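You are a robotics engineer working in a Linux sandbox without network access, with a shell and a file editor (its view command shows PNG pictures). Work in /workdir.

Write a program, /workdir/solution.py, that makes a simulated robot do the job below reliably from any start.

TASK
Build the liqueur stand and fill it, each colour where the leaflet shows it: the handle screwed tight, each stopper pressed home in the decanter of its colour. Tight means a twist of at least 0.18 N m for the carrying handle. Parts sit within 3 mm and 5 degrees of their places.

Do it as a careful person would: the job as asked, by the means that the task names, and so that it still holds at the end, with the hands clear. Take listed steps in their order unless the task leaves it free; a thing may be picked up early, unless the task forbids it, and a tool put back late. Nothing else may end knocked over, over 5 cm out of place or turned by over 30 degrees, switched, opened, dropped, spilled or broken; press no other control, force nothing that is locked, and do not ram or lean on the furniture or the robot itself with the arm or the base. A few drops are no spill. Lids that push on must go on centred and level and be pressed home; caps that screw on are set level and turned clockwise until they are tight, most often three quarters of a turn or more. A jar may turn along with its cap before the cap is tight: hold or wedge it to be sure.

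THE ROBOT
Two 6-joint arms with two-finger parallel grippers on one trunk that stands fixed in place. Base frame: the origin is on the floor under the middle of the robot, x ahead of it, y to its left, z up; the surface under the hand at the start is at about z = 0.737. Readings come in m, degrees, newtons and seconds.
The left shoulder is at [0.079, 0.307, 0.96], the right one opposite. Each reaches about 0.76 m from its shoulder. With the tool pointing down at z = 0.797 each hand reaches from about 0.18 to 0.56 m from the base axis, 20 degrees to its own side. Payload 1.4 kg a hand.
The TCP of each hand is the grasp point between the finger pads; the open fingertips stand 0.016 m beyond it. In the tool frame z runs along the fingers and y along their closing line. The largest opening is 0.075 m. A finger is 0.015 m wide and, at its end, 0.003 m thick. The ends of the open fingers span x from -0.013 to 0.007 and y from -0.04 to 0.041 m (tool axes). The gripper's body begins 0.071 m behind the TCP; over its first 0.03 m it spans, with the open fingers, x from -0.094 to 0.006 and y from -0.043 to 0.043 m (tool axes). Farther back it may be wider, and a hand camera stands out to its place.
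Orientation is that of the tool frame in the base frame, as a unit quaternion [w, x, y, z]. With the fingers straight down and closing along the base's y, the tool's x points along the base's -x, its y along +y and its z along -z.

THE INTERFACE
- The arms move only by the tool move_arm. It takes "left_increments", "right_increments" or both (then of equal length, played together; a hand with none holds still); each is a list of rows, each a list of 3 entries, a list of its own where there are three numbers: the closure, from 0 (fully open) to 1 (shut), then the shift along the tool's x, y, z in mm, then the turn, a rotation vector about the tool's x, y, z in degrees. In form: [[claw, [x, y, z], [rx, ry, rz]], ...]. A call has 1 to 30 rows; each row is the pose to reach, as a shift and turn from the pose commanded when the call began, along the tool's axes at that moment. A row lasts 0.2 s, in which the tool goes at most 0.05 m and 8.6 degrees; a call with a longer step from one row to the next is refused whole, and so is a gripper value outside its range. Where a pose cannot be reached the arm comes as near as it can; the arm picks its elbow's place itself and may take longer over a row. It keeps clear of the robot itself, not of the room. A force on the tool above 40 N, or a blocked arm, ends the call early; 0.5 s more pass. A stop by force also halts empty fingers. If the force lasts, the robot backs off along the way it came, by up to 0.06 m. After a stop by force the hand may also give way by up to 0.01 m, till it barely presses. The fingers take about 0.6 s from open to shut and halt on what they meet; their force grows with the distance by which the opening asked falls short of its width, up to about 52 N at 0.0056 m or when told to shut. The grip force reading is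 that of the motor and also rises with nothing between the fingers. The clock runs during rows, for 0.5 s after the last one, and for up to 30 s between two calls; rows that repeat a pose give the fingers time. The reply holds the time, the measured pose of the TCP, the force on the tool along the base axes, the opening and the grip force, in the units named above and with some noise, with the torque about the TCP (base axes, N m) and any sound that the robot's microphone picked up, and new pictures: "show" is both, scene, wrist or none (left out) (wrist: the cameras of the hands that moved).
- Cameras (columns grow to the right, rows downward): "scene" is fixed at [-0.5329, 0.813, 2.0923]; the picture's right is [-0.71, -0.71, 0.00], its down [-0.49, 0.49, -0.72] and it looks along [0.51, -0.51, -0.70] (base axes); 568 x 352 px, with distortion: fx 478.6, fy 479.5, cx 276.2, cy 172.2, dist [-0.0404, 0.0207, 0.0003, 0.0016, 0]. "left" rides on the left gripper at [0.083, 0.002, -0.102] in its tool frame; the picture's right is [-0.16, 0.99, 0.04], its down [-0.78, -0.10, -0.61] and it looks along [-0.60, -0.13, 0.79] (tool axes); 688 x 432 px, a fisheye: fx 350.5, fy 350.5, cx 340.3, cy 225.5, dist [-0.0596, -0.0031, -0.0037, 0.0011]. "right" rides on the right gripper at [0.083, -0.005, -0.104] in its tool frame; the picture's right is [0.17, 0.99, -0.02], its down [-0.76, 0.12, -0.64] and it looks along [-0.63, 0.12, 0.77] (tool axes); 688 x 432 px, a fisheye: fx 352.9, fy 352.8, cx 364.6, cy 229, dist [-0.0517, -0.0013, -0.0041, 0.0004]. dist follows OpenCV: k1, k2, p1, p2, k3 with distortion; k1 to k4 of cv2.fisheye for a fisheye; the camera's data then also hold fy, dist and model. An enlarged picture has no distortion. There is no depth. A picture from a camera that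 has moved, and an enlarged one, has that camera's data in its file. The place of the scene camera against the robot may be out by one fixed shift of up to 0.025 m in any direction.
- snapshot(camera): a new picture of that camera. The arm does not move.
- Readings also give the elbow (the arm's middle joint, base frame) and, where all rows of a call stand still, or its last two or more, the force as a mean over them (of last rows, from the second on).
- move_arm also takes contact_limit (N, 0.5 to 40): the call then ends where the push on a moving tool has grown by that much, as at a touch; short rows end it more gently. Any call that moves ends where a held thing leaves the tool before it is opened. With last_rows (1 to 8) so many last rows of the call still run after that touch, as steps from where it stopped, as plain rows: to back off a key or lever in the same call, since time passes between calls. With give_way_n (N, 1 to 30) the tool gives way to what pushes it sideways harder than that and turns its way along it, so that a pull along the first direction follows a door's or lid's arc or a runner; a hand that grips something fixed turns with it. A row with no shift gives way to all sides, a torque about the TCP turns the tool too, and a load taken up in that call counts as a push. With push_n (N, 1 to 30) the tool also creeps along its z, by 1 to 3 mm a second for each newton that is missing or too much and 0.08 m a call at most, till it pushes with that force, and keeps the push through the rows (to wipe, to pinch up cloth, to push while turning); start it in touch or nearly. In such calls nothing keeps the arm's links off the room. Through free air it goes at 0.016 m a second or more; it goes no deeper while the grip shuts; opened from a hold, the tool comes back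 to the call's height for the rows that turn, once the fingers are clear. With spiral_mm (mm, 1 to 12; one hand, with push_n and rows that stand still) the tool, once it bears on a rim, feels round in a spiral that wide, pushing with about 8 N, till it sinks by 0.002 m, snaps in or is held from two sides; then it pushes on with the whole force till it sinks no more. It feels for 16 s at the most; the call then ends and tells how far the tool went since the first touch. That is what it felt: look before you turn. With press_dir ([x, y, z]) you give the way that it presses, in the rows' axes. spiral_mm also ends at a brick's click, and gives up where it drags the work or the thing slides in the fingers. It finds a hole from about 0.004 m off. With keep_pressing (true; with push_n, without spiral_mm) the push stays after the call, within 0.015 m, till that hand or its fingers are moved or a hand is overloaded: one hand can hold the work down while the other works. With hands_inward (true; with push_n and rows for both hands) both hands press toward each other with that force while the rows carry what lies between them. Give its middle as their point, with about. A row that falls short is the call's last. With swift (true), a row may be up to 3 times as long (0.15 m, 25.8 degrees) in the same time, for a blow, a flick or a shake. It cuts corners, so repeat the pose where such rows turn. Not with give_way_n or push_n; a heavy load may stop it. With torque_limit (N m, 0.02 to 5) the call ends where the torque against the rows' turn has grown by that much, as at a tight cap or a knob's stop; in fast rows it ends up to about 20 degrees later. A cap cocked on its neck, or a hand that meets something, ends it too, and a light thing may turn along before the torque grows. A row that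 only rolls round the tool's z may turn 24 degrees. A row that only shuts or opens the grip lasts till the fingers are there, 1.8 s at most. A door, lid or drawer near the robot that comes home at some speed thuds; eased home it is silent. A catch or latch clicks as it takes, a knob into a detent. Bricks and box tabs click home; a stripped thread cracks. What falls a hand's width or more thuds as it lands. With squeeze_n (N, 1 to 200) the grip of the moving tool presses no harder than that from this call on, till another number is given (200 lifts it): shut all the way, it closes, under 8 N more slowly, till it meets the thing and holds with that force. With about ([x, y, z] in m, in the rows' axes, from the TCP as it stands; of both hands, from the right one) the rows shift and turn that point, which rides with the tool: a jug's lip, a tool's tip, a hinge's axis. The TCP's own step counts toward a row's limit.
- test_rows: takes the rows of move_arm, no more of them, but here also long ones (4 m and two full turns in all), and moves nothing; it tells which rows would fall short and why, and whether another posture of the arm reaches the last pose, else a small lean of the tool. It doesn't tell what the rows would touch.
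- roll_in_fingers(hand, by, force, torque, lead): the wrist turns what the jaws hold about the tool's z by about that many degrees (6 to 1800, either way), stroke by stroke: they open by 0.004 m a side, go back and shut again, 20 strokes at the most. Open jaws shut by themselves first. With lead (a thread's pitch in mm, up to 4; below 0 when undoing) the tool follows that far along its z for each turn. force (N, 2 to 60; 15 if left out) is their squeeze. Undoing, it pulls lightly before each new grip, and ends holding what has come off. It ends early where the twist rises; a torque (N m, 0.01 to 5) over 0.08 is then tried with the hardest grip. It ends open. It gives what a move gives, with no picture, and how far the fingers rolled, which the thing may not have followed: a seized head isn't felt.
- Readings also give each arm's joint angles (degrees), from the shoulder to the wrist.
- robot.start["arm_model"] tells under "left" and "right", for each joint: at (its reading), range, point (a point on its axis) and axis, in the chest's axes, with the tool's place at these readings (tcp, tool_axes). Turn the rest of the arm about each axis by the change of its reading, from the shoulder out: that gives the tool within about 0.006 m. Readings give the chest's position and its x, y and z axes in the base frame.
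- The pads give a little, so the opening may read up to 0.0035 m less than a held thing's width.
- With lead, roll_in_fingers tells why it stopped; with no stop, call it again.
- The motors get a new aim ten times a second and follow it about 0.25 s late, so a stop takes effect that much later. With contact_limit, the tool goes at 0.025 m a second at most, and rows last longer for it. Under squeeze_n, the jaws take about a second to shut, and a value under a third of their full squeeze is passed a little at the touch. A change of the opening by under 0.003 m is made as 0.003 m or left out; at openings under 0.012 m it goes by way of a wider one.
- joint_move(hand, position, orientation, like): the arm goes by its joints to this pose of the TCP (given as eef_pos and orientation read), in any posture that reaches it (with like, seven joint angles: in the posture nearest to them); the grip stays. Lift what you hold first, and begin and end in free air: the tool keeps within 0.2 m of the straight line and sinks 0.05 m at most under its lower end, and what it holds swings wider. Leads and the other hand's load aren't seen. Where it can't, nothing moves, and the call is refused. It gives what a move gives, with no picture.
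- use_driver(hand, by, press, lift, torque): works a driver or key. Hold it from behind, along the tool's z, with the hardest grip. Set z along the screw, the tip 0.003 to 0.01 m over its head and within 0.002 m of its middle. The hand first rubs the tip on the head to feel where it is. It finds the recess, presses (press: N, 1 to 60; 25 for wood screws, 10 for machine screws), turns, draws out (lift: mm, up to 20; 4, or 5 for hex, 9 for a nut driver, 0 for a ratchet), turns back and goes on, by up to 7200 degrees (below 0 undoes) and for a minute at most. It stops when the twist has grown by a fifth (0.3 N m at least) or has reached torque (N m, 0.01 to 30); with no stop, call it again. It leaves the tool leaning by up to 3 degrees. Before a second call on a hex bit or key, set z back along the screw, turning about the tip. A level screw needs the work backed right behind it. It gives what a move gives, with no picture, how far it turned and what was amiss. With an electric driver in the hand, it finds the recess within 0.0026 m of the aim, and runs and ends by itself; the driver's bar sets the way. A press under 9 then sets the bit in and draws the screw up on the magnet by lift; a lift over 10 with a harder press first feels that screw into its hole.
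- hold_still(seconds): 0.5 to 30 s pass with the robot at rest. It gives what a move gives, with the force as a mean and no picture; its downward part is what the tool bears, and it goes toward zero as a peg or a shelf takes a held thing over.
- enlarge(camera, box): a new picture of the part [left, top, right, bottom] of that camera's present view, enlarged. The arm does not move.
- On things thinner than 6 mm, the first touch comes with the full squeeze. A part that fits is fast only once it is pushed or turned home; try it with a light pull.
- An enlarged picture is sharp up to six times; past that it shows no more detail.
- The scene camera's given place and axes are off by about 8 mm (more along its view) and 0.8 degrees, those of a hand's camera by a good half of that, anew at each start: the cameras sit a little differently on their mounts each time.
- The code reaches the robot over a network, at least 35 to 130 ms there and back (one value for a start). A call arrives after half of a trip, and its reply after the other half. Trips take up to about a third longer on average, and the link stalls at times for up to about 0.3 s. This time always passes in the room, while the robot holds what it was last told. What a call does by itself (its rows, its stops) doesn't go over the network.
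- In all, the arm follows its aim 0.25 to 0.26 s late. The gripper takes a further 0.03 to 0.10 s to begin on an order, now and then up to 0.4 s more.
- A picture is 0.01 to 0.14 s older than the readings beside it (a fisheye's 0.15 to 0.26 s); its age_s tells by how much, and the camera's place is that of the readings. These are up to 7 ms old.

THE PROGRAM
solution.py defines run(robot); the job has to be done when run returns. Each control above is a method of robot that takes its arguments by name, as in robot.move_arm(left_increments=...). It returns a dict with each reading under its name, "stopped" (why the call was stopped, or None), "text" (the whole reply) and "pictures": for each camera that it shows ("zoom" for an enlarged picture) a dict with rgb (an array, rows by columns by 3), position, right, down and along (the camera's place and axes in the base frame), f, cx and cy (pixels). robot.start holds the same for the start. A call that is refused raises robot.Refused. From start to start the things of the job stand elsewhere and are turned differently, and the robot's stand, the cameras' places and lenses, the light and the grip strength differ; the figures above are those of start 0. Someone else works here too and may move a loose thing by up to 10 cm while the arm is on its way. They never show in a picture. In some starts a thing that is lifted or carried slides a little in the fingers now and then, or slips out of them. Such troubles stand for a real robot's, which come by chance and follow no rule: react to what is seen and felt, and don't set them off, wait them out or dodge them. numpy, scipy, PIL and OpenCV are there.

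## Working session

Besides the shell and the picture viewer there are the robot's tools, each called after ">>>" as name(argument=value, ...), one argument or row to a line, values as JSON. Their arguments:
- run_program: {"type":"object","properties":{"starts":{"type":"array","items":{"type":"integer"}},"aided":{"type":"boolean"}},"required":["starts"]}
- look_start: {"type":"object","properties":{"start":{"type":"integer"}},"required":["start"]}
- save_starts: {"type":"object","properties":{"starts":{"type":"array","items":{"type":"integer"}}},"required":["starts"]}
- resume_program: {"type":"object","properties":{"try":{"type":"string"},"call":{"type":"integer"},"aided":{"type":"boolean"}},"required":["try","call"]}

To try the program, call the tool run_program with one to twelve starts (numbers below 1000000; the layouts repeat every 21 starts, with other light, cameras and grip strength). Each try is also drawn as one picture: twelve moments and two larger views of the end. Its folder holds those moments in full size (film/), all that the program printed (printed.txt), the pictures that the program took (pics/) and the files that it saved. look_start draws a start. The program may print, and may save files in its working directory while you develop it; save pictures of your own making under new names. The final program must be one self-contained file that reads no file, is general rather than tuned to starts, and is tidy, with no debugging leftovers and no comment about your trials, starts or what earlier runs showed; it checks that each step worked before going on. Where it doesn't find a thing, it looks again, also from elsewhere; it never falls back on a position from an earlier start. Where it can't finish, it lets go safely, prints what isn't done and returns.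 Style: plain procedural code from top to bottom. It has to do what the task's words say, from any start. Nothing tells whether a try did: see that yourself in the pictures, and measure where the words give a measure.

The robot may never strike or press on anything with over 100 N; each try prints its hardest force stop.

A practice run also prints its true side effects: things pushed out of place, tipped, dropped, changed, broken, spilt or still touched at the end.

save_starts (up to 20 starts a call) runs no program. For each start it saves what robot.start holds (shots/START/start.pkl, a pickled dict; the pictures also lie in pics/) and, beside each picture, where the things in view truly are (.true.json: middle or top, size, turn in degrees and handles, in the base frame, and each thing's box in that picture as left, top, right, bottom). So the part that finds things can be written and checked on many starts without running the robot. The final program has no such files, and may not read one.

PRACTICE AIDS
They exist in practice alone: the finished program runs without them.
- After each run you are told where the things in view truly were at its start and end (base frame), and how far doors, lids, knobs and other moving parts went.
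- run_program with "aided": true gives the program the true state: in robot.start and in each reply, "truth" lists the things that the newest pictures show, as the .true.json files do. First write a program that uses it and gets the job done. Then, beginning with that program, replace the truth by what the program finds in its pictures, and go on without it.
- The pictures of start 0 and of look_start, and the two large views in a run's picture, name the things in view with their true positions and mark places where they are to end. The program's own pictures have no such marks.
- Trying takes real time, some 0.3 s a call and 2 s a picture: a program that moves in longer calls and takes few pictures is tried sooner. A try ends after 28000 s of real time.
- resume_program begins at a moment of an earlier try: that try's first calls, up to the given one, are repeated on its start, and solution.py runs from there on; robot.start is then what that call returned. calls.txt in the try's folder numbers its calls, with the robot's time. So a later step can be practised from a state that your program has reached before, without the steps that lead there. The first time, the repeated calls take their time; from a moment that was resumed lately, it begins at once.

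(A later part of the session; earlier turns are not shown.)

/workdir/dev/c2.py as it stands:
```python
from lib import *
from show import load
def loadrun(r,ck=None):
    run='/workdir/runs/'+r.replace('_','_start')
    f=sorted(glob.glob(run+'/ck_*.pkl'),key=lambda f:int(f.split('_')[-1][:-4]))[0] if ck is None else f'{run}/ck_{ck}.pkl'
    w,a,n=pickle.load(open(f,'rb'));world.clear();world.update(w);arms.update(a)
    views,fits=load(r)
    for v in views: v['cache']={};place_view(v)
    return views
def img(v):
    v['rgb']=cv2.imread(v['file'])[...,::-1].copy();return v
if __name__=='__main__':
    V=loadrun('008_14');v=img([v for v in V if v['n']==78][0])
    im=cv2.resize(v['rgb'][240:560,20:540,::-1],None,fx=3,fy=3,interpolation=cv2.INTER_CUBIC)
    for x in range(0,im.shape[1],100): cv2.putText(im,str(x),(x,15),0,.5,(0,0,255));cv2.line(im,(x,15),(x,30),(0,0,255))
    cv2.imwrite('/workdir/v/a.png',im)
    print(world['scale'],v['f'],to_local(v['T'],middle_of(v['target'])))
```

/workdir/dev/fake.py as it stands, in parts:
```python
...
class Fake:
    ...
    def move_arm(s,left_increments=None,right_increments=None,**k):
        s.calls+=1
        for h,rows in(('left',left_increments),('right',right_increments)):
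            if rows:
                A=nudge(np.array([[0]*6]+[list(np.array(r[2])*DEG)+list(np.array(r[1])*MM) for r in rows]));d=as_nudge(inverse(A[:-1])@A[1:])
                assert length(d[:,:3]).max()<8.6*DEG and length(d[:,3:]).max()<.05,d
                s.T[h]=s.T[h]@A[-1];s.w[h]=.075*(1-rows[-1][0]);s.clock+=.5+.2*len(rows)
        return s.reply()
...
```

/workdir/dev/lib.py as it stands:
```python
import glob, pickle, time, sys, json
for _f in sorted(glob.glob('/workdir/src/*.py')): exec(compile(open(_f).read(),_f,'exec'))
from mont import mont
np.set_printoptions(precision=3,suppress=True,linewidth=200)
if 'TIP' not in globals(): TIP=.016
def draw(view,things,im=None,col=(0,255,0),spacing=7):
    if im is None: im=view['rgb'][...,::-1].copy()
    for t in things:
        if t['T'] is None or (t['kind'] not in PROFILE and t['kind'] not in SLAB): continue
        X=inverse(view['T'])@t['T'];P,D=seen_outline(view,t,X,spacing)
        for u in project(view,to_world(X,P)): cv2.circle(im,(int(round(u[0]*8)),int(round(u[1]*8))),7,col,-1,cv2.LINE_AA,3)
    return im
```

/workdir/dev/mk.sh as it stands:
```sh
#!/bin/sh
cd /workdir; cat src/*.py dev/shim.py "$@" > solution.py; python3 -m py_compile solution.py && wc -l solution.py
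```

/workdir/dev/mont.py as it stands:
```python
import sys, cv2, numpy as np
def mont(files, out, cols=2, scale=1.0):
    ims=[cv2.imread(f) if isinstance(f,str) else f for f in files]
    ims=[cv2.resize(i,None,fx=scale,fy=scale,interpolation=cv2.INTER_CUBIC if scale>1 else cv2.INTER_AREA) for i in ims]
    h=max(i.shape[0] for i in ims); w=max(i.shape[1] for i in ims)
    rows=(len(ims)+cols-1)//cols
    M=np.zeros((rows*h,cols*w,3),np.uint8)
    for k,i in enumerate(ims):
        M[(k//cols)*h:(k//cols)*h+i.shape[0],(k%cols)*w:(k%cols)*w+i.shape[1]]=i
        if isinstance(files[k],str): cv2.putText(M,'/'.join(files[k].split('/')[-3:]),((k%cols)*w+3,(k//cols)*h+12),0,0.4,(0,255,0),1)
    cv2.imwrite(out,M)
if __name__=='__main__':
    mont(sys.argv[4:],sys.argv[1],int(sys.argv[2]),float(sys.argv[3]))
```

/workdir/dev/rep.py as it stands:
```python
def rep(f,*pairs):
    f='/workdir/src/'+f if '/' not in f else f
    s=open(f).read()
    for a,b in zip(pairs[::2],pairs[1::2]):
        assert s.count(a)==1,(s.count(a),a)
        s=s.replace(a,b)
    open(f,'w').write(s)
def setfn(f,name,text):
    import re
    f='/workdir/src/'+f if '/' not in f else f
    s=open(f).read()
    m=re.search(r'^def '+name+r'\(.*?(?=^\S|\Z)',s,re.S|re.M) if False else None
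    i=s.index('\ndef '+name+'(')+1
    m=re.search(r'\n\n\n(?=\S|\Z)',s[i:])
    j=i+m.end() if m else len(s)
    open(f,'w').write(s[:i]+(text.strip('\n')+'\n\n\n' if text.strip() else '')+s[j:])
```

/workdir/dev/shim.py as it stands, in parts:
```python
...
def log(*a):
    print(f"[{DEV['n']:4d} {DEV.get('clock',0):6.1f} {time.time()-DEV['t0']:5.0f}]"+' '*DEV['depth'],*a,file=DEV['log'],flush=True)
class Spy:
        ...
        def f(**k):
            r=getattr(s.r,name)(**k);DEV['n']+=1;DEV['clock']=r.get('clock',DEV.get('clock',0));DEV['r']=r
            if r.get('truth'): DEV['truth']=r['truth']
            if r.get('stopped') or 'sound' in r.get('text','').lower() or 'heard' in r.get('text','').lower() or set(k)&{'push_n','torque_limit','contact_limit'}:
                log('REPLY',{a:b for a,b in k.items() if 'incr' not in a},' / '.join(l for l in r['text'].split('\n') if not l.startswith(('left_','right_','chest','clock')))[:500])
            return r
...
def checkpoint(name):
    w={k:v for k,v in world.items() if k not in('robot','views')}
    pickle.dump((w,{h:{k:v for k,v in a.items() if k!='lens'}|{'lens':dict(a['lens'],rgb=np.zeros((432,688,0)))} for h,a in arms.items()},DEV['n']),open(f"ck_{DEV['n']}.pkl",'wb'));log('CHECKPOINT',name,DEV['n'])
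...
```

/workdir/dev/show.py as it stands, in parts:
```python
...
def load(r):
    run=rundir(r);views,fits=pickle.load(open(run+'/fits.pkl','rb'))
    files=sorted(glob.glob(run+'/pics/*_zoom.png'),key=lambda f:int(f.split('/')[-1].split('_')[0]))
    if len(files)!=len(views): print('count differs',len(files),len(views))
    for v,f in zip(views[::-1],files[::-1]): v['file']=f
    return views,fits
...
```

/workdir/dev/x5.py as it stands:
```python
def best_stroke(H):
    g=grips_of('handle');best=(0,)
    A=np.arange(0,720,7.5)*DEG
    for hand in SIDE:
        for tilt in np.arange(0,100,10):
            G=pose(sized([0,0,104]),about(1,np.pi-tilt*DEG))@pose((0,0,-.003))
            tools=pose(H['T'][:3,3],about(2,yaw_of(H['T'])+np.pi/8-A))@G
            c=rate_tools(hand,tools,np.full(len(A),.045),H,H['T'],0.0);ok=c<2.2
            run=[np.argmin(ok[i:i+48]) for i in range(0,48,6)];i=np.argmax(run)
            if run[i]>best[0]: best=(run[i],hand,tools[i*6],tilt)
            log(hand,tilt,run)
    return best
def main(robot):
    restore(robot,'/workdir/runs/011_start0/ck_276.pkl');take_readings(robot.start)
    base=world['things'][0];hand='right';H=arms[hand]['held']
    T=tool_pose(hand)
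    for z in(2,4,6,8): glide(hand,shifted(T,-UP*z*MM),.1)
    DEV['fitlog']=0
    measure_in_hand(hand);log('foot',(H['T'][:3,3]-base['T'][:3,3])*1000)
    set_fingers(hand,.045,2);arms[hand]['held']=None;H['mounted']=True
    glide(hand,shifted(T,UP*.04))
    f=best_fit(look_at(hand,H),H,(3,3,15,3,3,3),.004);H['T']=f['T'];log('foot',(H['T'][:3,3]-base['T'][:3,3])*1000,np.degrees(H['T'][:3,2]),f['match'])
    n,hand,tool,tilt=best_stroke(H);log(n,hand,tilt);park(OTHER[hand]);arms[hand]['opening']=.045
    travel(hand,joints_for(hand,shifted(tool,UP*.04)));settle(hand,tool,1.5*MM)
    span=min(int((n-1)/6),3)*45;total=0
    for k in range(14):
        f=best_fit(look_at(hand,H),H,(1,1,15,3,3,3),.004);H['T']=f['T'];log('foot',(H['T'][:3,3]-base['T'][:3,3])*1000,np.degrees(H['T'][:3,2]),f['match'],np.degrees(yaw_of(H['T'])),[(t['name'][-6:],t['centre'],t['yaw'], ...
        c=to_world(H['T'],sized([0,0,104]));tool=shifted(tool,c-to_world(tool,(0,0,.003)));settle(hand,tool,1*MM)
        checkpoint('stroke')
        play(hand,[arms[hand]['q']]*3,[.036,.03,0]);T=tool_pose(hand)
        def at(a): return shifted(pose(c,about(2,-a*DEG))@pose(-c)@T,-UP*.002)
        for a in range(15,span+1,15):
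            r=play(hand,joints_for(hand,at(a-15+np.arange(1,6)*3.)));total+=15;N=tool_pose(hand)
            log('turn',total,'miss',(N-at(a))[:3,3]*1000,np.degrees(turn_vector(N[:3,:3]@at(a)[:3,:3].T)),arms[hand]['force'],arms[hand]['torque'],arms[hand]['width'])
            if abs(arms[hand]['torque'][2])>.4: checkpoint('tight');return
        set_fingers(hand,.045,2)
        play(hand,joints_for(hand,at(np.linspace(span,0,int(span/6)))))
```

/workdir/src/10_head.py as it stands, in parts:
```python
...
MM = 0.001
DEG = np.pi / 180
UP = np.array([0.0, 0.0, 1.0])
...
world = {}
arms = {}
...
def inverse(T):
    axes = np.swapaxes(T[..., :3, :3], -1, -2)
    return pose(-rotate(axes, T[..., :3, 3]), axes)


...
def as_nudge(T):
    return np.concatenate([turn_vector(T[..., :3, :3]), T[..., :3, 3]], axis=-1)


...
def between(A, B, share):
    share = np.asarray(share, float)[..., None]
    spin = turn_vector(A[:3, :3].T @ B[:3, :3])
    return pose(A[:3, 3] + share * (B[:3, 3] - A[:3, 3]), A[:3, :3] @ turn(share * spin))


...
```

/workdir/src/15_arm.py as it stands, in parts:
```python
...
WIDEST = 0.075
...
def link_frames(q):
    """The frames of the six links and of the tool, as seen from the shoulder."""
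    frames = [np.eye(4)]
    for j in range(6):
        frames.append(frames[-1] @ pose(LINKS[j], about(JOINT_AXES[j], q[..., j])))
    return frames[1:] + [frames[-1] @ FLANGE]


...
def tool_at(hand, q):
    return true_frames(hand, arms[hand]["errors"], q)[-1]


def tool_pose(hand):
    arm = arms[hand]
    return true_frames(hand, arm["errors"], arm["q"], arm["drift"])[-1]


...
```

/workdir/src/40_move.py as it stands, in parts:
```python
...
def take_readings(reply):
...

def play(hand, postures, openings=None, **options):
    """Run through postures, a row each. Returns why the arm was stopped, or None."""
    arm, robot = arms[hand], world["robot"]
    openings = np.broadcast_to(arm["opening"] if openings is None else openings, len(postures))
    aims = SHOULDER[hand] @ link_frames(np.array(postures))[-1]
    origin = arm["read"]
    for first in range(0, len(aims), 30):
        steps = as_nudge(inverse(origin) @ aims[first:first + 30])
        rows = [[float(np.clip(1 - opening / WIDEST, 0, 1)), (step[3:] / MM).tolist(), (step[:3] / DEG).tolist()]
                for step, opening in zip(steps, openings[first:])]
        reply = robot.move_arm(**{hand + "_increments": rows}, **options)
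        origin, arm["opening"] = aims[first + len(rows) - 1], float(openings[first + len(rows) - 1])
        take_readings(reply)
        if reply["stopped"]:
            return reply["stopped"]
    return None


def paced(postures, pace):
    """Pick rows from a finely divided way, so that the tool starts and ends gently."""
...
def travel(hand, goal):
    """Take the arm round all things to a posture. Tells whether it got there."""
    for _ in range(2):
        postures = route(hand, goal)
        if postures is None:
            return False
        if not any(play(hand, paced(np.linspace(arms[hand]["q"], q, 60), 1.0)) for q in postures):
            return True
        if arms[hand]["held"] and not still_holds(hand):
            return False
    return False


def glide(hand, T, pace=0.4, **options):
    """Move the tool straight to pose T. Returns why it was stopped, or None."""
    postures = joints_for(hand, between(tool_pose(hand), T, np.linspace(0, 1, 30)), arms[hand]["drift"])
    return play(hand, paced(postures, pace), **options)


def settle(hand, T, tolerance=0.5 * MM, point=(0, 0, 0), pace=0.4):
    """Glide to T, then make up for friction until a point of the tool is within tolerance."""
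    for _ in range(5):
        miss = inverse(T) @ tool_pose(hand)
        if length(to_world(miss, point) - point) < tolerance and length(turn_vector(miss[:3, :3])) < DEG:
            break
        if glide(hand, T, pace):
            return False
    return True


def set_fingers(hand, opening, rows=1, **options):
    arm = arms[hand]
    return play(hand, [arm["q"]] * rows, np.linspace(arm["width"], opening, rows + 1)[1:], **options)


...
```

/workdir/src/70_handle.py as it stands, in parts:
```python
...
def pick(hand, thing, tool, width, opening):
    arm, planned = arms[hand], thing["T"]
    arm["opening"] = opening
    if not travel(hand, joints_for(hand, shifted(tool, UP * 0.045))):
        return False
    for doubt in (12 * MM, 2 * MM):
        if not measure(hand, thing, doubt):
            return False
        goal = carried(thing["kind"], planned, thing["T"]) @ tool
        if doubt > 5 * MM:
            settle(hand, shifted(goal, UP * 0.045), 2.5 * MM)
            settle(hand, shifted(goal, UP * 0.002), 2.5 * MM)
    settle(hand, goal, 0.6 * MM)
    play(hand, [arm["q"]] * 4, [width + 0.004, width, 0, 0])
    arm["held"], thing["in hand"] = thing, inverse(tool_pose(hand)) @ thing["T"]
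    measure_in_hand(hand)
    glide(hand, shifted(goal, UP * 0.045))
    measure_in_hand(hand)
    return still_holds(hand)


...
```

```bash
cd /workdir/runs; cat 012*/log.txt | grep -v -E "travel|CHECK" | cut -c1-5,19-260 | head -90
```

```text
[ 277]   glide r [ 0.  0. -2.] miss [-0.19  0.2  -0.25] [ 0.11  0.15 -0.28] F [ 4.9  1.  -2.5] [-0.01  0.02  0.  ] w 31.0 
[ 278]   glide r [ 0.19 -0.2  -1.75] miss [-0.3   0.49  1.13] [ 0.38  0.38 -0.  ] F [-5.1  1.5 -1.9] [ 0.15  0.03 -0.04] w 31.0 
[ 279]   glide r [ 0.3  -0.49 -3.13] miss [-0.14  0.51  2.7 ] [ 0.64  0.37 -0.1 ] F [0.2 1.1 2.2] [-0.24  0.04 -0.01] w 31.0 
[ 280]   glide r [ 0.14 -0.51 -4.7 ] miss [-0.19  0.67  4.12] [ 0.83  0.25 -0.33] F [5.  0.3 3.2] [-0.29 -0.02  0.02] w 31.0 
[ 281] foot [-0.11  1.95 57.58]
[ 283]   glide r [ 0.51 -0.65 43.26] miss [ 1.1  -0.8  -6.89] [-0.46 -0.77 -0.06] F [ 0.2  0.5 -2.1] [ 0.06 -0.02 -0.02] w 45.6 
[ 284] foot [-0.85  1.37 58.86] [ 0.27 -0.18 57.29] 0.6734452843666077
[ 284] left 0 [np.int64(0), np.int64(0), np.int64(0), np.int64(0), np.int64(0), np.int64(0), np.int64(0), np.int64(0)]
[ 284] left 10 [np.int64(0), np.int64(0), np.int64(0), np.int64(0), np.int64(0), np.int64(0), np.int64(0), np.int64(0)]
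[ 284] left 20 [np.int64(5), np.int64(0), np.int64(0), np.int64(0), np.int64(0), np.int64(0), np.int64(0), np.int64(11)]
[ 284] left 30 [np.int64(8), np.int64(2), np.int64(0), np.int64(0), np.int64(0), np.int64(0), np.int64(0), np.int64(14)]
[ 284] left 40 [np.int64(9), np.int64(3), np.int64(0), np.int64(0), np.int64(0), np.int64(0), np.int64(0), np.int64(15)]
[ 284] left 50 [np.int64(10), np.int64(4), np.int64(0), np.int64(0), np.int64(0), np.int64(0), np.int64(0), np.int64(16)]
[ 284] left 60 [np.int64(10), np.int64(4), np.int64(0), np.int64(0), np.int64(0), np.int64(0), np.int64(0), np.int64(16)]
[ 284] left 70 [np.int64(10), np.int64(4), np.int64(0), np.int64(0), np.int64(0), np.int64(0), np.int64(0), np.int64(16)]
[ 284] left 80 [np.int64(1), np.int64(2), np.int64(0), np.int64(0), np.int64(0), np.int64(0), np.int64(0), np.int64(7)]
[ 284] left 90 [np.int64(0), np.int64(0), np.int64(0), np.int64(0), np.int64(0), np.int64(0), np.int64(0), np.int64(2)]
[ 284] right 0 [np.int64(5), np.int64(0), np.int64(0), np.int64(0), np.int64(5), np.int64(0), np.int64(0), np.int64(0)]
[ 284] right 10 [np.int64(5), np.int64(0), np.int64(0), np.int64(0), np.int64(29), np.int64(23), np.int64(17), np.int64(11)]
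[ 284] right 20 [np.int64(3), np.int64(0), np.int64(0), np.int64(0), np.int64(27), np.int64(21), np.int64(15), np.int64(9)]
[ 284] right 30 [np.int64(2), np.int64(0), np.int64(0), np.int64(0), np.int64(0), np.int64(20), np.int64(14), np.int64(8)]
[ 284] right 40 [np.int64(2), np.int64(0), np.int64(0), np.int64(0), np.int64(0), np.int64(20), np.int64(14), np.int64(8)]
[ 284] right 50 [np.int64(1), np.int64(0), np.int64(0), np.int64(0), np.int64(0), np.int64(19), np.int64(13), np.int64(7)]
[ 284] right 60 [np.int64(1), np.int64(0), np.int64(0), np.int64(0), np.int64(0), np.int64(19), np.int64(13), np.int64(7)]
[ 284] right 70 [np.int64(0), np.int64(0), np.int64(0), np.int64(0), np.int64(0), np.int64(18), np.int64(12), np.int64(6)]
[ 284] right 80 [np.int64(0), np.int64(0), np.int64(0), np.int64(0), np.int64(0), np.int64(4), np.int64(10), np.int64(4)]
[ 284] right 90 [np.int64(0), np.int64(0), np.int64(0), np.int64(0), np.int64(0), np.int64(0), np.int64(0), np.int64(0)]
[ 284] 29 right 10
[ 288]   glide r [ -5.52  11.45 -55.41] miss [ -9.63 -14.52  18.42] [-1.55  0.57 -0.15] F [-1.8 -2.  26.1] [ 0.32 -0.28 -0.03] w 45.1 
[ 289] REPLY {} right joints allow a turn about the tool's z of: [20.0, -20.0] / stops so far: 1, the hardest at 46 N / stopped in row 4 (right hand): the force on the tool passed its limit at 46 N (the readings are from after the stop); the comma
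[ 289]   glide r [  9.63  14.52 -18.42] miss [ -7.4  -14.27  24.28] [-2.77 -0.55 -1.34] F [ 1.6  1.  16.5] [ 0.17 -0.15  0.01] w 45.4 stopped in row 4 (right hand): the force on the tool passed its limit at 46 N (the readings are from after the st
[ 290] foot [-0.21  0.97 55.31] [ 0.29  0.17 57.29] 0.7815664410591125 -72.21585052299213 [('d base', [0.467, -0.036, 0.771], -89.0, 0), ('handle', [0.467, -0.036, 0.856], -71.0, 0)]
[ 291] REPLY {} right joints allow a turn about the tool's z of: [20.0, -20.0] / stops so far: 2, the hardest at 46 N / stopped in row 5 (right hand): the force on the tool passed its limit at 42 N (the readings are from after the stop); the comma
[ 291]   glide r [  8.56  14.17 -27.83] miss [ -8.35 -15.22  28.05] [-3.04 -0.75 -1.12] F [-4.7 -3.6 13.2] [ 0.07 -0.08 -0.01] w 45.4 stopped in row 5 (right hand): the force on the tool passed its limit at 42 N (the readings are from after the st
[ 293] turn 15 miss [ 1.24 -0.92  1.94] [ 0.32 -0.57  0.05] [ 1.4  3.2 16.8] [-0.1   0.1   0.03] 0.0
[ 294] turn 30 miss [ 1.86 -1.35  1.23] [-0.35 -0.2   0.04] [-4.9 -2.4 16.3] [-0.08  0.12  0.03] 0.0
[ 295] turn 45 miss [ 1.67 -1.12  0.95] [-0.33 -0.29 -0.34] [ 0.8  0.  20.2] [-0.18  0.08  0.11] 0.0
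[ 296] turn 60 miss [0.57 0.13 1.05] [-0.05 -0.45  0.31] [-2.5 -2.7 17.4] [-0.15  0.07  0.05] 0.0
[ 297] turn 75 miss [-1.14  1.11 -0.66] [ 0.24 -0.3   0.18] [-0.2  0.  22.2] [-0.19  0.08  0.11] 0.0
[ 298] turn 90 miss [-0.09  3.09  0.34] [0.91 0.44 0.3 ] [-3.6 -2.  18.8] [-0.16 -0.04  0.  ] 0.0
[ 299] turn 105 miss [-1.01  3.61 -0.25] [ 0.86  0.17 -0.21] [-3.6 -3.5 20.1] [-0.16  0.04  0.1 ] 0.0
[ 300] turn 120 miss [-0.31  4.03  0.24] [0.86 0.14 0.16] [-0.2 -0.8 21.8] [-0.23  0.12  0.1 ] 0.0
[ 301] turn 135 miss [-1.    2.55  0.22] [0.95 0.04 0.02] [ 0.1 -0.3 22.6] [-0.18  0.16  0.12] 0.0
[ 304] foot [-2.9  -3.41 55.45] [ 2.13  1.29 57.24] 0.1487216353416443 -82.16315193552144 [('d base', [0.467, -0.036, 0.771], -89.0, 0), ('handle', [0.473, -0.04, 0.857], -67.0, 8)]
[ 305]   glide r [ -1.02  28.91 -27.07] miss [16.61  2.4   7.9 ] [ 0.11 -4.91  0.23] F [-0.6 -2.2 25.9] [ 0.24 -0.42 -0.11] w 45.8 
[ 306]   glide r [-16.61  -2.4   -7.9 ] miss [19.19 10.04  3.35] [ 2.43 -4.97  0.81] F [ 5.1 -1.2 26.7] [ 0.14 -0.53 -0.26] w 46.3 
[ 307]   glide r [-19.19 -10.04  -3.35] miss [-46.32  -7.22 -19.  ] [-0.89 12.01 -0.39] F [-2.8 -0.9  0.3] [ 0.41 -0.46  0.04] w 45.4 
[ 308]   glide r [46.32  7.22 19.  ] miss [-5.11 -5.14  0.91] [-2.25  2.29 -0.33] F [-7.6 -5.4 -2.5] [ 0.17 -0.21  0.01] w 45.4 
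[ 309]   glide r [ 5.11  5.14 -0.91] miss [-4.9  -4.93 -1.37] [-1.28  1.28 -0.31] F [9.6 6.4 1. ] [-0.05  0.07 -0.07] w 45.4 
[ 311] turn 150 miss [-0.41 -0.33 -0.89] [0.18 0.17 0.44] [-7.1 -4.6 -1.9] [-0.03 -0.02 -0.01] 0.0
[ 312] turn 165 miss [-0.71  0.41  0.12] [-0.14  0.21  0.14] [-3.4 -2.2 -0.7] [0.01 0.03 0.03] 0.0
[ 313] turn 180 miss [-0.36  1.21 -0.  ] [0.38 0.   0.05] [-5.5 -3.5 -1.5] [ 0.01 -0.01  0.  ] 0.0
[ 314] turn 195 miss [-1.28  0.04 -0.19] [-0.18 -0.    0.14] [-6.3 -4.8 -1.8] [0.04 0.03 0.06] 0.0
[ 315] turn 210 miss [-0.38  0.81 -1.09] [0.21 0.17 0.32] [4.7 1.5 2.4] [0.03 0.02 0.05] 0.0
[ 316] turn 225 miss [0.17 1.05 0.46] [-0.02 -0.16  0.12] [-8.7 -6.5 -2.6] [ 0.11 -0.02  0.08] 0.0
[ 317] turn 240 miss [-1.3   0.51 -0.27] [-0.18  0.1   0.08] [-2.2 -1.5 -0.6] [ 0.01 -0.03  0.04] 0.0
[ 318] turn 255 miss [-0.27  0.76  1.21] [0.29 0.02 0.11] [6.5 5.3 1.6] [-0.07  0.01  0.04] 0.0
[ 319] turn 270 miss [-1.5   0.72 -0.94] [-0.26 -0.02  0.39] [-1.  -0.7 -1.1] [ 0.03 -0.05  0.04] 0.0
[ 322] foot [-4.25 -1.36 53.48] [ 2.23  1.57 57.23] 0.11217644065618515 -70.93708564775122 [('d base', [0.467, -0.036, 0.771], -89.0, 0), ('handle', [0.434, 0.028, 0.807], 28.0, 90)]
[ 323]   glide r [ 1.24  7.49 -1.35] miss [-1.24 -1.74 -1.62] [-0.57  0.29  0.49] F [-1.2 -1.6 -1.7] [-0.05  0.   -0.03] w 45.1 
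[ 324]   glide r [1.24 1.74 1.62] miss [-0.2   0.42 -0.12] [ 0.1  -0.02  0.07] F [2.4 3.  1.1] [-0.03  0.    0.02] w 45.1 
[ 326] turn 285 miss [-0.56 -0.67  0.04] [-0.03  0.03  0.32] [-1.4 -1.  -0.5] [0.03 0.01 0.05] 0.0
[ 327] turn 300 miss [-0.12  0.52  0.31] [ 0.01 -0.07  0.09] [-8.2 -5.6 -1.8] [ 0.01 -0.02  0.  ] 0.0
[ 328] turn 315 miss [-0.96  0.3  -0.76] [0.11 0.3  0.07] [9.8 6.6 2.2] [-0.02  0.    0.07] 0.0
[ 329] turn 330 miss [-0.6   0.51 -1.68] [0.08 0.21 0.32] [-6.8 -3.6 -2.6] [ 0.05 -0.02  0.03] 0.0
[ 330] turn 345 miss [-0.43  0.97  0.22] [-0.13 -0.    0.18] [1.8 1.4 0.2] [-0.01  0.01  0.04] 0.0
[ 331] turn 360 miss [-0.43  1.27 -0.1 ] [0.13 0.17 0.12] [5.1 4.2 1.4] [0.   0.03 0.05] 0.0
[ 332] turn 375 miss [0.07 1.05 0.38] [ 0.13 -0.12  0.03] [-8.5 -5.6 -3. ] [ 0.08 -0.02  0.04] 0.0
[ 333] turn 390 miss [-0.32  1.15  0.81] [ 0.2  -0.05 -0.06] [-6.7 -3.8 -2. ] [ 0.02 -0.06  0.02] 0.0
[ 334] turn 405 miss [-0.73  1.04  0.7 ] [ 0.07 -0.08  0.35] [-8.7 -6.7 -3. ] [-0.01 -0.07  0.05] 0.0
[ 337] foot [-7.39  0.1  46.2 ] [ 2.79  2.49 57.17] 0.11352220922708511 -62.18351105226962 [('d base', [0.467, -0.036, 0.771], -89.0, 0), ('handle', [0.434, 0.028, 0.807], 28.0, 90)]
[ 338]   glide r [-3.34  2.75 -8.27] miss [-1.39 -0.78  0.22] [-0.    0.24  0.29] F [-1.8 -1.1 -1.1] [ 0.04  0.01 -0.03] w 45.1 
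[ 339]   glide r [ 1.39  0.78 -0.22] miss [0.44 0.33 0.07] [0.08 0.04 0.02] F [-4.5 -4.2 -1.5] [ 0.    0.01 -0.02] w 45.1 
[ 341] turn 420 miss [0.08 0.04 0.7 ] [-0.22 -0.2  -0.11] [-5.  -3.8 -1.2] [0.03 0.03 0.06] 0.0
[ 342] turn 435 miss [-0.74  0.5  -1.79] [-0.03  0.08  0.33] [5.2 3.9 1.3] [0.02 0.04 0.04] 0.0
[ 343] turn 450 miss [0.5  1.17 1.59] [0.44 0.15 0.31] [-10.9  -6.5  -2.2] [ 0.05 -0.04  0.04] 0.0
[ 344] turn 465 miss [-1.58  0.48 -2.05] [-0.34  0.13  0.2 ] [3.4 2.7 0.8] [ 0.02  0.   -0.01] 0.0
[ 345] turn 480 miss [-0.63  0.73  1.54] [ 0.33 -0.06  0.09] [-5.3 -2.1 -2. ] [ 0.03 -0.07  0.04] 0.0
[ 346] turn 495 miss [ 0.2   1.36 -0.38] [-0.18 -0.06  0.36] [-3.5 -2.8 -0.7] [0.03 0.   0.03] 0.0
[ 347] turn 510 miss [-1.32 -0.18 -1.36] [ 0.22  0.43 -0.08] [3.5 2.8 0.1] [-0.05  0.01  0.01] 0.0
[ 348] turn 525 miss [-0.42  1.35  1.72] [ 0.13 -0.31  0.05] [7.  4.8 1.8] [0.   0.06 0.03] 0.0
[ 349] turn 540 miss [-0.8   0.24 -1.55] [0.   0.06 0.11] [9.1 5.7 0.7] [0.   0.04 0.06] 0.0
[ 352] foot [-9.    1.24 41.05] [ 3.3   3.65 57.08] 0.11224283277988434 -36.12630366969127 [('d base', [0.467, -0.036, 0.771], -89.0, 0), ('handle', [0.434, 0.028, 0.807], 28.0, 90)]
[ 353]   glide r [-2.79  3.4  -5.47] miss [-1.78 -0.04 -1.87] [-0.24  0.3   0.22] F [ 5.9  3.2 -0.1] [-0.03  0.02  0.02] w 45.1 
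[ 354]   glide r [1.78 0.04 1.87] miss [0.03 1.2  1.19] [ 0.05 -0.2   0.29] F [-5.5 -3.6 -0.9] [-0.01 -0.01 -0.04] w 45.1 
[ 355]   glide r [-0.03 -1.2  -1.19] miss [-1.54 -0.17 -0.76] [-0.08 -0.1   0.05] F [9.6 6.  1.2] [-0.01  0.04  0.  ] w 45.1 
[ 356]   glide r [1.54 0.17 0.76] miss [2.16 0.16 1.09] [ 0.37  0.12 -0.16] F [-5.3 -2.6 -1.4] [-0.03 -0.03 -0.01] w 45.1 
[ 357]   glide r [-2.16 -0.16 -1.09] miss [ 0.7  -1.28 -1.33] [-0.4   0.26 -0.21] F [4.1 2.7 1. ] [0.   0.   0.01] w 45.1 
[ 359] turn 555 miss [-1.02 -0.67 -0.67] [-0.15  0.27  0.36] [-4.2 -3.5 -0.9] [0.   0.04 0.08] 0.0
[ 360] turn 570 miss [-1.11  1.13  0.27] [ 0.11  0.23 -0.22] [-6.7 -4.8 -1.8] [ 0.02 -0.04  0.03] 0.0
```

```bash
cd /workdir/runs; grep -E "travel|REPLY" 012*/log.txt | cut -c1-700 | head -8; cd ../dev; python3 - <<'E'
from c2 import *
V=loadrun('012_0')
for v in V[:4]: print(v['n'],np.degrees(v['q']))
print(np.degrees(arms['right']['errors'][0]))
st=pickle.load(open('/workdir/shots/0/start.pkl','rb'))
print([j['range'] for j in st['arm_model']['right']['joints']] if 'joints' in st['arm_model']['right'] else st['arm_model']['right'])
E
python3 show.py a 4 .5 '012_0:n<310'
```

```text
[ 284  385.5    57] > travel right [ 0.61  0.92 -0.98  1.59  0.21 -1.66]
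[ 287  395.3    62] < travel True cpu 0.1
[ 289  398.3    68] REPLY {} right joints allow a turn about the tool's z of: [20.0, -20.0] / stops so far: 1, the hardest at 46 N / stopped in row 4 (right hand): the force on the tool passed its limit at 46 N (the readings are from after the stop); the commanded pose is now the measured one
[ 291  400.1    72] REPLY {} right joints allow a turn about the tool's z of: [20.0, -20.0] / stops so far: 2, the hardest at 46 N / stopped in row 5 (right hand): the force on the tool passed its limit at 42 N (the readings are from after the stop); the commanded pose is now the measured one
count differs 17 16
281 [ 13.275  51.045 -17.946  59.244  54.966  85.402]
284 [ 13.375  48.128 -22.332  66.005  53.518  85.054]
290 [ 34.996  47.072 -41.769  83.464   9.275 -93.845]
304 [ 34.77   47.216 -41.04   83.416   3.172 -95.524]
[-0.844  0.247 -0.529  3.642 -1.311 -2.531]
{'at': [9.95, 5.06, 0.0, 95.91, 78.85, 89.82, 9.93], 'range': [[-148.0, 173.0], [-88.0, 118.0], [0.0, 0.0], [2.0, 175.0], [-88.0, 88.0], [2.0, 178.0], [-118.0, 118.0]], 'point': [[0.06, -0.3, -0.0409], [0.0797, -0.2965, 0.0], [0.0797, -0.2965, 0.0], [0.1026, -0.2925, 0.263], [0.3508, -0.249, 0.2753], [0.3899, -0.2421, 0.2014], [0.3511, -0.2488, 0.166]], 'axis': [[0.0, 0.0, 1.0], [-0.1728, 0.985, 0.0], [0.0, 0.0, 0.0], [-0.1728, 0.985, 0.0], [-0.1728, 0.985, 0.0], [-0.985, -0.1728, -0.0031], [0.0025, 0.0036, -1.0]], 'slides': [False, False, False, False, False, False, False], 'tcp': [0.3074, -0.2484, 0.0348], 'tool_axes': [[-1.0, -0.0003, -0.0025], [-0.0003, 1.0, 0.0036], [0.0025, 0.0036, -1.0]]}
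count differs 17 16
4
```

View /workdir/v/a.png

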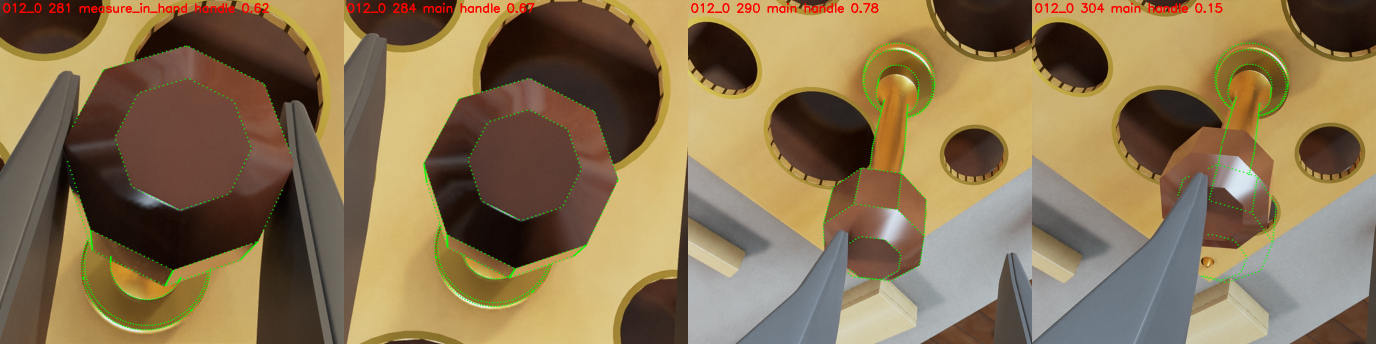

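```bash
cd /workdir/dev && python3 - <<'E'
from rep import *
setfn('40_move.py','play','''
def play(hand, postures, openings=None, **options):
    """Run through postures, a row each. Returns why the arm was stopped, or None."""
    arm, robot = arms[hand], world["robot"]
    openings = np.broadcast_to(arm["opening"] if openings is None else openings, len(postures))
    for first in range(0, len(postures), 30):
        aims, widths = np.array(postures[first:first + 30]), openings[first:first + 30]
        steps = as_nudge(inverse(link_frames(arm["aim"])[-1]) @ link_frames(aims)[-1])
        rows = [[float(np.clip(1 - width / WIDEST, 0, 1)), (step[3:] / MM).tolist(), (step[:3] / DEG).tolist()]
                for step, width in zip(steps, widths)]
        reply = robot.move_arm(**{hand + "_increments": rows}, **options)
        take_readings(reply)
        arm.update(aim=arm["q"] if reply["stopped"] else aims[-1], opening=float(widths[-1]))
        if reply["stopped"]:
            return reply["stopped"]
    return None
''')
rep('40_move.py','''    take_readings(robot.start)
''','''    take_readings(robot.start)
    for arm in arms.values():
        arm["aim"] = arm["q"]
''','''paced(np.linspace(arms[hand]["q"], q, 60), 1.0)''','''paced(np.linspace(arms[hand]["aim"], q, 60), 1.0)''',
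'''between(tool_pose(hand), T, np.linspace(0, 1, 30)), arms[hand]["drift"])''','''between(tool_at(hand, arms[hand]["aim"]), T, np.linspace(0, 1, 30)), arms[hand]["drift"])''',
'''            break
        if glide(hand, T, pace):''','''            break
        trim(hand)
        if glide(hand, T, pace):''','''def settle(''','''def trim(hand):
    """In free air: allow from now on for most of what the arm is off its aim."""
    arms[hand]["aim"] = 0.35 * arms[hand]["aim"] + 0.65 * arms[hand]["q"]


def settle(''','''[arm["q"]] * rows''','''[arm["aim"]] * rows''')
rep('70_handle.py','[arm["q"]] * 4','[arm["aim"]] * 4')
rep('/workdir/dev/x5.py',"take_readings(robot.start)\n","take_readings(robot.start)\n    for a in arms.values(): a['aim']=a['q']\n","H['T'],0.0);ok","H['T'],0.04);ok","            log(hand,tilt,run)\n","","np.arange(0,100,10)","np.arange(40,100,10)","[arms[hand]['q']]*3","[arms[hand]['aim']]*3","(2,4,6,8)","(4,8)","        checkpoint('stroke')\n","        checkpoint('stroke')\n        if f['match']<.4: return\n","-UP*.002)","-UP*.004)")
E
./mk.sh dev/x5.py
```

```text
1337 solution.py
```

>>> resume_program(
  try="011_start0",
  call=276,
  aided=true,
)

```text
start 0: the program ran to its end; ended at 631 s after 157 calls; force stops 0; side effects: liqueur handle is still touched; picture: runs/013_start0/film.png
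truly, at the start (base frame, m): liqueur stand base middle [0.467, -0.036, 0.771], turned -89.0 degrees; brass pillar middle [0.402, 0.407, 0.761], turned -72.0 degrees; brass pillar middle [0.289, 0.084, 0.761], turned 51.0 degrees; brass pillar middle [0.328, 0.021, 0.761], turned -171.0 degrees; brass pillar middle [0.307, -0.105, 0.761], turned -133.0 degrees; gallery plate middle [0.509, 0.263, 0.76], turned 103.0 degrees; opaline glass middle [0.408, -0.342, 0.765], turned 113.0 degrees; opaline glass middle [0.365, -0.295, 0.765], turned 34.0 degrees; opaline glass middle [0.621, -0.451, 0.765], turned -155.0 degrees; opaline glass middle [0.332, -0.371, 0.765], turned -56.0 degrees; opaline glass middle [0.613, -0.141, 0.765], turned 146.0 degrees; opaline glass middle [0.32, -0.063, 0.765], turned -49.0 degrees; opaline decanter middle [0.699, -0.434, 0.796], turned 141.0 degrees; opaline decanter middle [0.598, -0.034, 0.796], turned 175.0 degrees; carrying handle middle [0.571, -0.555, 0.753], turned -87.0 degrees; stopper middle [0.283, 0.41, 0.75], turned -74.0 degrees
truly, at the end (base frame, m): liqueur stand base middle [0.467, -0.036, 0.771], turned -90.0 degrees; brass pillar middle [0.534, 0.068, 0.772], turned 54.0 degrees; brass pillar middle [0.401, -0.138, 0.772], turned 164.0 degrees; brass pillar middle [0.398, 0.067, 0.772], turned 52.0 degrees; gallery plate middle [0.467, -0.035, 0.789], turned 90.0 degrees; opaline glass middle [0.408, -0.342, 0.765], turned 113.0 degrees; opaline glass middle [0.365, -0.295, 0.765], turned 34.0 degrees; opaline glass middle [0.621, -0.451, 0.765], turned -155.0 degrees; opaline glass middle [0.332, -0.371, 0.765], turned -56.0 degrees; opaline glass middle [0.613, -0.141, 0.765], turned 146.0 degrees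; opaline decanter middle [0.699, -0.434, 0.796], turned 141.0 degrees; opaline decanter middle [0.598, -0.034, 0.796], turned 175.0 degrees; carrying handle middle [0.467, -0.036, 0.851], turned 38.0 degrees; stopper middle [0.283, 0.41, 0.75], turned -74.0 degrees; stopper middle [0.28, 0.271, 0.75], turned -90.0 degrees; liqueur stand leaflet middle [0.783, -0.028, 0.87], turned -90.0 degrees
```

```bash
cd /workdir/runs; cat 013*/log.txt | grep -v -E "travel|CHECK" | cut -c1-5,19-260 | head -70
```

```text
[ 277]   glide r [ 0.  0. -4.] miss [-0.18  0.2   1.15] [ 0.16  0.12 -0.25] F [3.5 0.4 1. ] [-0.33 -0.09  0.05] w 31.0 
[ 278]   glide r [ 0.18 -0.2  -5.15] miss [-0.61  0.68  4.35] [ 0.57  0.32 -0.29] F [-0.1 -0.2  3.3] [-0.24 -0.06  0.02] w 31.0 
[ 279] foot [-0.95  1.91 57.74]
[ 281]   glide r [ 1.41 -0.94 44.99] miss [-0.67  0.65  0.69] [ 0.79  0.52 -0.34] F [ 7.3  0.7 -0.1] [-0.03  0.04  0.02] w 45.6 
[ 282] foot [-0.4   1.05 59.05] [ 0.22 -0.24 57.29] 0.6496447920799255
[ 282] 19 right 40
[ 285]   glide r [ -0.16  -0.49 -45.29] miss [-0.46  0.15  1.44] [ 0.47  0.47 -0.24] F [0.  0.4 1.1] [0.03 0.05 0.  ] w 45.6 
[ 286]   glide r [ 0.46 -0.15 -1.44] miss [-0.3  -0.4  -1.04] [ 0.16  0.34 -0.29] F [-3.7 -1.6 -0.9] [ 0.04  0.03 -0.01] w 45.6 
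[ 287] foot [-1.85  1.25 57.79] [ 0.22 -0.22 57.29] 0.7933404445648193 -71.01703555180042 [('d base', [0.467, -0.036, 0.771], -89.0, 0), ('handle', [0.467, -0.036, 0.856], -70.0, 0)]
[ 289] turn 15 miss [ 0.11 -0.28  3.05] [ 0.64 -0.27  0.74] [ 1.8 -1.7  9. ] [-0.47 -0.16  0.03] 0.0288
[ 290] turn 30 miss [-0.07 -0.2   2.49] [ 0.68 -0.44  1.  ] [-0.8 -3.1 10.3] [-0.34 -0.12  0.  ] 0.0288
[ 291] turn 45 miss [ 0.   -0.08  2.55] [ 0.26 -0.48  0.55] [-3.4 -3.7  9.9] [-0.06 -0.31  0.05] 0.0288
[ 292] turn 60 miss [ 0.25 -0.93  2.55] [ 0.07 -0.69  0.36] [-5.3 -4.4  6.5] [-0.2   0.05  0.03] 0.0288
[ 293] turn 75 miss [ 1.23 -1.9   2.78] [-0.02 -0.48  0.52] [-6.3 -4.5  3.3] [-0.12 -0.28  0.02] 0.0288
[ 294] turn 90 miss [ 1.41 -2.2   2.88] [-0.26 -0.6   0.82] [-4.6 -2.7  3. ] [-0.21  0.11  0.  ] 0.0288
[ 295] turn 105 miss [ 1.76 -2.02  2.48] [-0.47 -0.46  0.47] [-7.3 -5.3  3. ] [-0.25 -0.28  0.08] 0.0288
[ 296] turn 120 miss [ 1.83 -1.91  2.71] [-0.59 -0.39  0.53] [-1.6 -2.6  2.2] [-0.32  0.03  0.09] 0.0288
[ 297] turn 135 miss [ 1.7  -1.43  2.68] [-0.67 -0.31  1.35] [-2.4 -4.   2.8] [-0.42  0.46  0.06] 0.0288
[ 300] foot [-0.7   0.63 57.44] [ 0.15 -0.19 57.3 ] 0.7874583601951599 -69.0066467899568 [('d base', [0.467, -0.036, 0.771], -89.0, 0), ('handle', [0.467, -0.036, 0.855], 157.0, 0)]
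[ 301]   glide r [ 0.39 -1.68  4.69] miss [-0.   -0.71 -1.72] [ 0.12  0.03 -0.1 ] F [ 2.2  1.  -1.3] [ 0.02  0.   -0.01] w 44.6 
[ 302]   glide r [0.   0.71 1.72] miss [-0.06 -0.83 -0.95] [ 0.19 -0.1  -0.18] F [ 0.1  0.2 -0.9] [ 0.02 -0.02  0.  ] w 44.6 
[ 303]   glide r [0.06 0.83 0.95] miss [ 0.56 -0.72  1.29] [-0.14  0.31  0.21] F [-3.4 -1.  -1. ] [ 0.01 -0.01  0.  ] w 44.6 
[ 304]   glide r [-0.56  0.72 -1.29] miss [ 0.17 -0.55  0.58] [-0.12  0.27  0.23] F [1.1 0.3 0.9] [-0.01 -0.03  0.02] w 44.6 
[ 306] turn 150 miss [ 0.2  -0.65  3.08] [ 0.38 -0.22  0.38] [-8.  -3.9  1.2] [-0.14 -0.49 -0.04] 0.029
[ 307] turn 165 miss [-0.2  -0.34  2.91] [ 0.19 -0.25  1.2 ] [ 0.5 -0.4  5.7] [-0.12 -0.39  0.03] 0.029
[ 308] turn 180 miss [-0.65 -0.33  3.  ] [ 0.1  -0.34  0.52] [ 1.3 -0.3  6.7] [-0.38  0.26  0.08] 0.029
[ 309] turn 195 miss [-1.03 -0.23  2.57] [-0.19 -0.11  0.69] [-3.6 -4.   4.6] [-0.07  0.07  0.05] 0.029
[ 310] turn 210 miss [-0.75 -1.27  2.53] [-0.22 -0.38  0.49] [-4.3 -3.   3.6] [-0.26  0.32  0.09] 0.029
[ 311] turn 225 miss [ 0.   -2.11  2.63] [-0.38  0.02  0.2 ] [-4.3 -3.   4. ] [ 0.05 -0.27 -0.03] 0.029
[ 312] turn 240 miss [-0.15 -1.48  2.82] [-0.46  0.05  0.24] [-3.7 -4.2  2.5] [ 0.05 -0.13  0.02] 0.0288
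[ 313] turn 255 miss [-1.06 -0.08  2.7 ] [-0.44  0.03  0.22] [-6.9 -7.3  1.4] [0.09 0.14 0.13] 0.0288
[ 314] turn 270 miss [-0.25 -0.16  2.53] [-0.28  0.08  0.47] [-6.2 -7.4  1.7] [0.05 0.19 0.09] 0.0288
[ 317] foot [-1.45  0.33 57.23] [ 0.18 -0.23 57.3 ] 0.7979404926300049 -68.96655875337359 [('d base', [0.467, -0.036, 0.771], -89.0, 0), ('handle', [0.467, -0.036, 0.855], 22.0, 0)]
[ 318]   glide r [ 0.98 -1.2   1.72] miss [-0.5   0.41  0.09] [-0.39  0.07  0.32] F [-3.4 -0.7 -1.2] [-0.05 -0.02  0.03] w 44.9 
[ 320] turn 285 miss [-0.05  0.49  3.05] [0.39 0.06 0.71] [ 1.6 -1.3  5.1] [ 0.06 -0.1   0.03] 0.0288
[ 321] turn 300 miss [-0.35  0.29  2.78] [0.31 0.14 0.36] [4.2 2.3 5.8] [-0.31  0.21 -0.06] 0.0288
[ 322] turn 315 miss [-0.25 -0.07  2.79] [0.25 0.24 0.7 ] [2.3 0.3 7.5] [-0.44  0.26  0.07] 0.0288
[ 323] turn 330 miss [-0.32  0.22  2.62] [0.24 0.18 0.53] [1.7 1.5 7. ] [-0.27  0.31  0.06] 0.0288
[ 324] turn 345 miss [-0.21 -0.28  2.28] [0.12 0.12 0.4 ] [-5.1 -4.8  5.9] [-0.09  0.22  0.05] 0.0288
[ 325] turn 360 miss [-0.24  0.14  2.23] [0.12 0.11 0.15] [-4.9 -5.2  2.7] [0.02 0.15 0.11] 0.0288
[ 326] turn 375 miss [-0.04  0.11  2.25] [0.08 0.09 0.19] [-5.3 -5.1  3.5] [0.16 0.14 0.05] 0.0288
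[ 327] turn 390 miss [0.3  0.28 2.31] [0.11 0.03 0.14] [-3.2 -3.8  3.4] [0.1  0.   0.02] 0.0288
[ 328] turn 405 miss [ 1.31 -0.07  2.63] [ 0.17 -0.21  0.37] [-3.9 -3.8  2.1] [-0.15  0.06  0.03] 0.0288
[ 331] foot [-1.25  0.04 56.82] [ 0.19 -0.24 57.29] 0.800764262676239 -68.85331167757876 [('d base', [0.467, -0.036, 0.771], -89.0, 0), ('handle', [0.467, -0.036, 0.854], -113.0, 0)]
[ 332]   glide r [ 0.61 -2.38  3.48] miss [-0.07 -0.82 -0.83] [-0.05  0.16  0.04] F [-4.9 -0.6 -0.2] [-0.01 -0.02 -0.01] w 44.9 
[ 333]   glide r [0.07 0.82 0.83] miss [ 1.33 -0.3   0.75] [-0.05  0.11  0.09] F [-4.  -1.6 -0.9] [ 0.02 -0.01  0.  ] w 44.9 
[ 334]   glide r [-1.33  0.3  -0.75] miss [-0.17 -1.19 -1.01] [-0.12  0.17  0.05] F [ 4.5  0.8 -0.2] [-0.02  0.03  0.  ] w 44.9 
[ 335]   glide r [0.17 1.19 1.01] miss [-0.59 -0.45 -0.92] [-0.05  0.2   0.09] F [ 2.1  1.3 -0.2] [-0.02  0.04  0.04] w 44.9 
[ 336]   glide r [0.59 0.45 0.92] miss [0.98 1.31 0.98] [ 0.03 -0.07  0.09] F [ 0.5 -0.4  0.1] [-0.02 -0.02  0.05] w 44.9 
[ 338] turn 420 miss [-0.42  0.13  2.96] [ 0.48 -0.24  0.28] [ 2.2 -0.4  8.3] [-0.41  0.08  0.05] 0.029
[ 339] turn 435 miss [-0.24 -0.36  2.65] [ 0.3  -0.13  0.98] [-1.1 -1.1  6.6] [-0.25 -0.16  0.01] 0.029
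[ 340] turn 450 miss [-0.65  0.58  2.98] [ 0.06 -0.28  0.69] [-1.2 -2.1  5.8] [ 0.1  -0.02  0.1 ] 0.0288
[ 341] turn 465 miss [-0.22 -0.11  2.6 ] [ 0.15 -0.21  0.35] [-8.4 -5.6  3.3] [ 0.15 -0.35  0.08] 0.0288
[ 342] turn 480 miss [-0.43  0.29  2.69] [-0.05 -0.1   0.23] [-8.8 -7.2  3.4] [ 0.18 -0.19  0.11] 0.0288
[ 343] turn 495 miss [-0.38  0.13  2.65] [-0.13 -0.02  0.21] [-5.8 -6.3  2.4] [0.06 0.01 0.1 ] 0.0288
[ 344] turn 510 miss [ 0.23 -0.58  2.67] [-0.08 -0.11  0.64] [-4.5 -3.8  3. ] [-0.05 -0.08  0.04] 0.0288
[ 345] turn 525 miss [-0.51  0.77  2.7 ] [-0.15 -0.19  0.47] [-4.4 -6.4  1.8] [-0.06  0.36  0.07] 0.0288
[ 346] turn 540 miss [0.46 0.96 2.58] [-0.08 -0.08  0.68] [-5.3 -7.4  3.1] [-0.01  0.51  0.09] 0.0288
[ 349] foot [-1.99  0.03 55.7 ] [ 0.31 -0.19 57.29] 0.804678201675415 -69.1854590991028 [('d base', [0.467, -0.036, 0.771], -89.0, 0), ('handle', [0.467, -0.036, 0.854], 112.0, 0)]
[ 350]   glide r [ 0.25 -2.35  1.53] miss [-0.48  0.68 -0.31] [-0.02  0.28  0.17] F [-1.9 -1.1 -0.9] [-0.04 -0.06 -0.01] w 45.4 
[ 352] turn 555 miss [-0.08  0.14  3.03] [0.26 0.03 1.57] [ 0.7 -2.   8.3] [-0.39 -0.33 -0.03] 0.0288
[ 353] turn 570 miss [-0.58  0.53  2.95] [ 0.27 -0.14  1.14] [-8.5 -5.9  3.5] [ 0.24 -0.34  0.08] 0.0288
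[ 354] turn 585 miss [-0.34  0.17  3.15] [0.02 0.08 0.88] [1.5 0.3 7.3] [-0.32  0.11  0.1 ] 0.0288
[ 355] turn 600 miss [-0.11 -0.23  2.89] [ 0.2  -0.09  0.89] [ 0.8 -0.2  6. ] [-0.28  0.13  0.04] 0.0288
[ 356] turn 615 miss [-0.22  0.36  2.91] [ 0.06 -0.21  0.65] [-4.7 -3.7  5.1] [-0.19  0.27  0.12] 0.0288
[ 357] turn 630 miss [0.48 0.06 2.61] [-0.02 -0.1   0.87] [-4.8 -4.2  5.9] [-0.05  0.36  0.09] 0.0288
[ 358] turn 645 miss [ 0.86 -0.17  2.54] [-0.1  -0.25  1.17] [-3.9 -3.3  4. ] [-0.15  0.17  0.05] 0.0288
[ 359] turn 660 miss [0.99 0.44 2.8 ] [-0.19 -0.24  1.39] [-2.9 -2.4  3.7] [-0.36  0.42  0.07] 0.0288
[ 360] turn 675 miss [1.62 0.56 2.89] [-0.25 -0.29  0.97] [-4.5 -5.1  0.8] [-0.31  0.1   0.05] 0.0288
[ 363] foot [-1.14  0.69 55.65] [ 0.24 -0.23 57.29] 0.7957284450531006 -68.9455421601828 [('d base', [0.467, -0.036, 0.771], -89.0, 0), ('handle', [0.467, -0.036, 0.853], -22.0, 0)]
```

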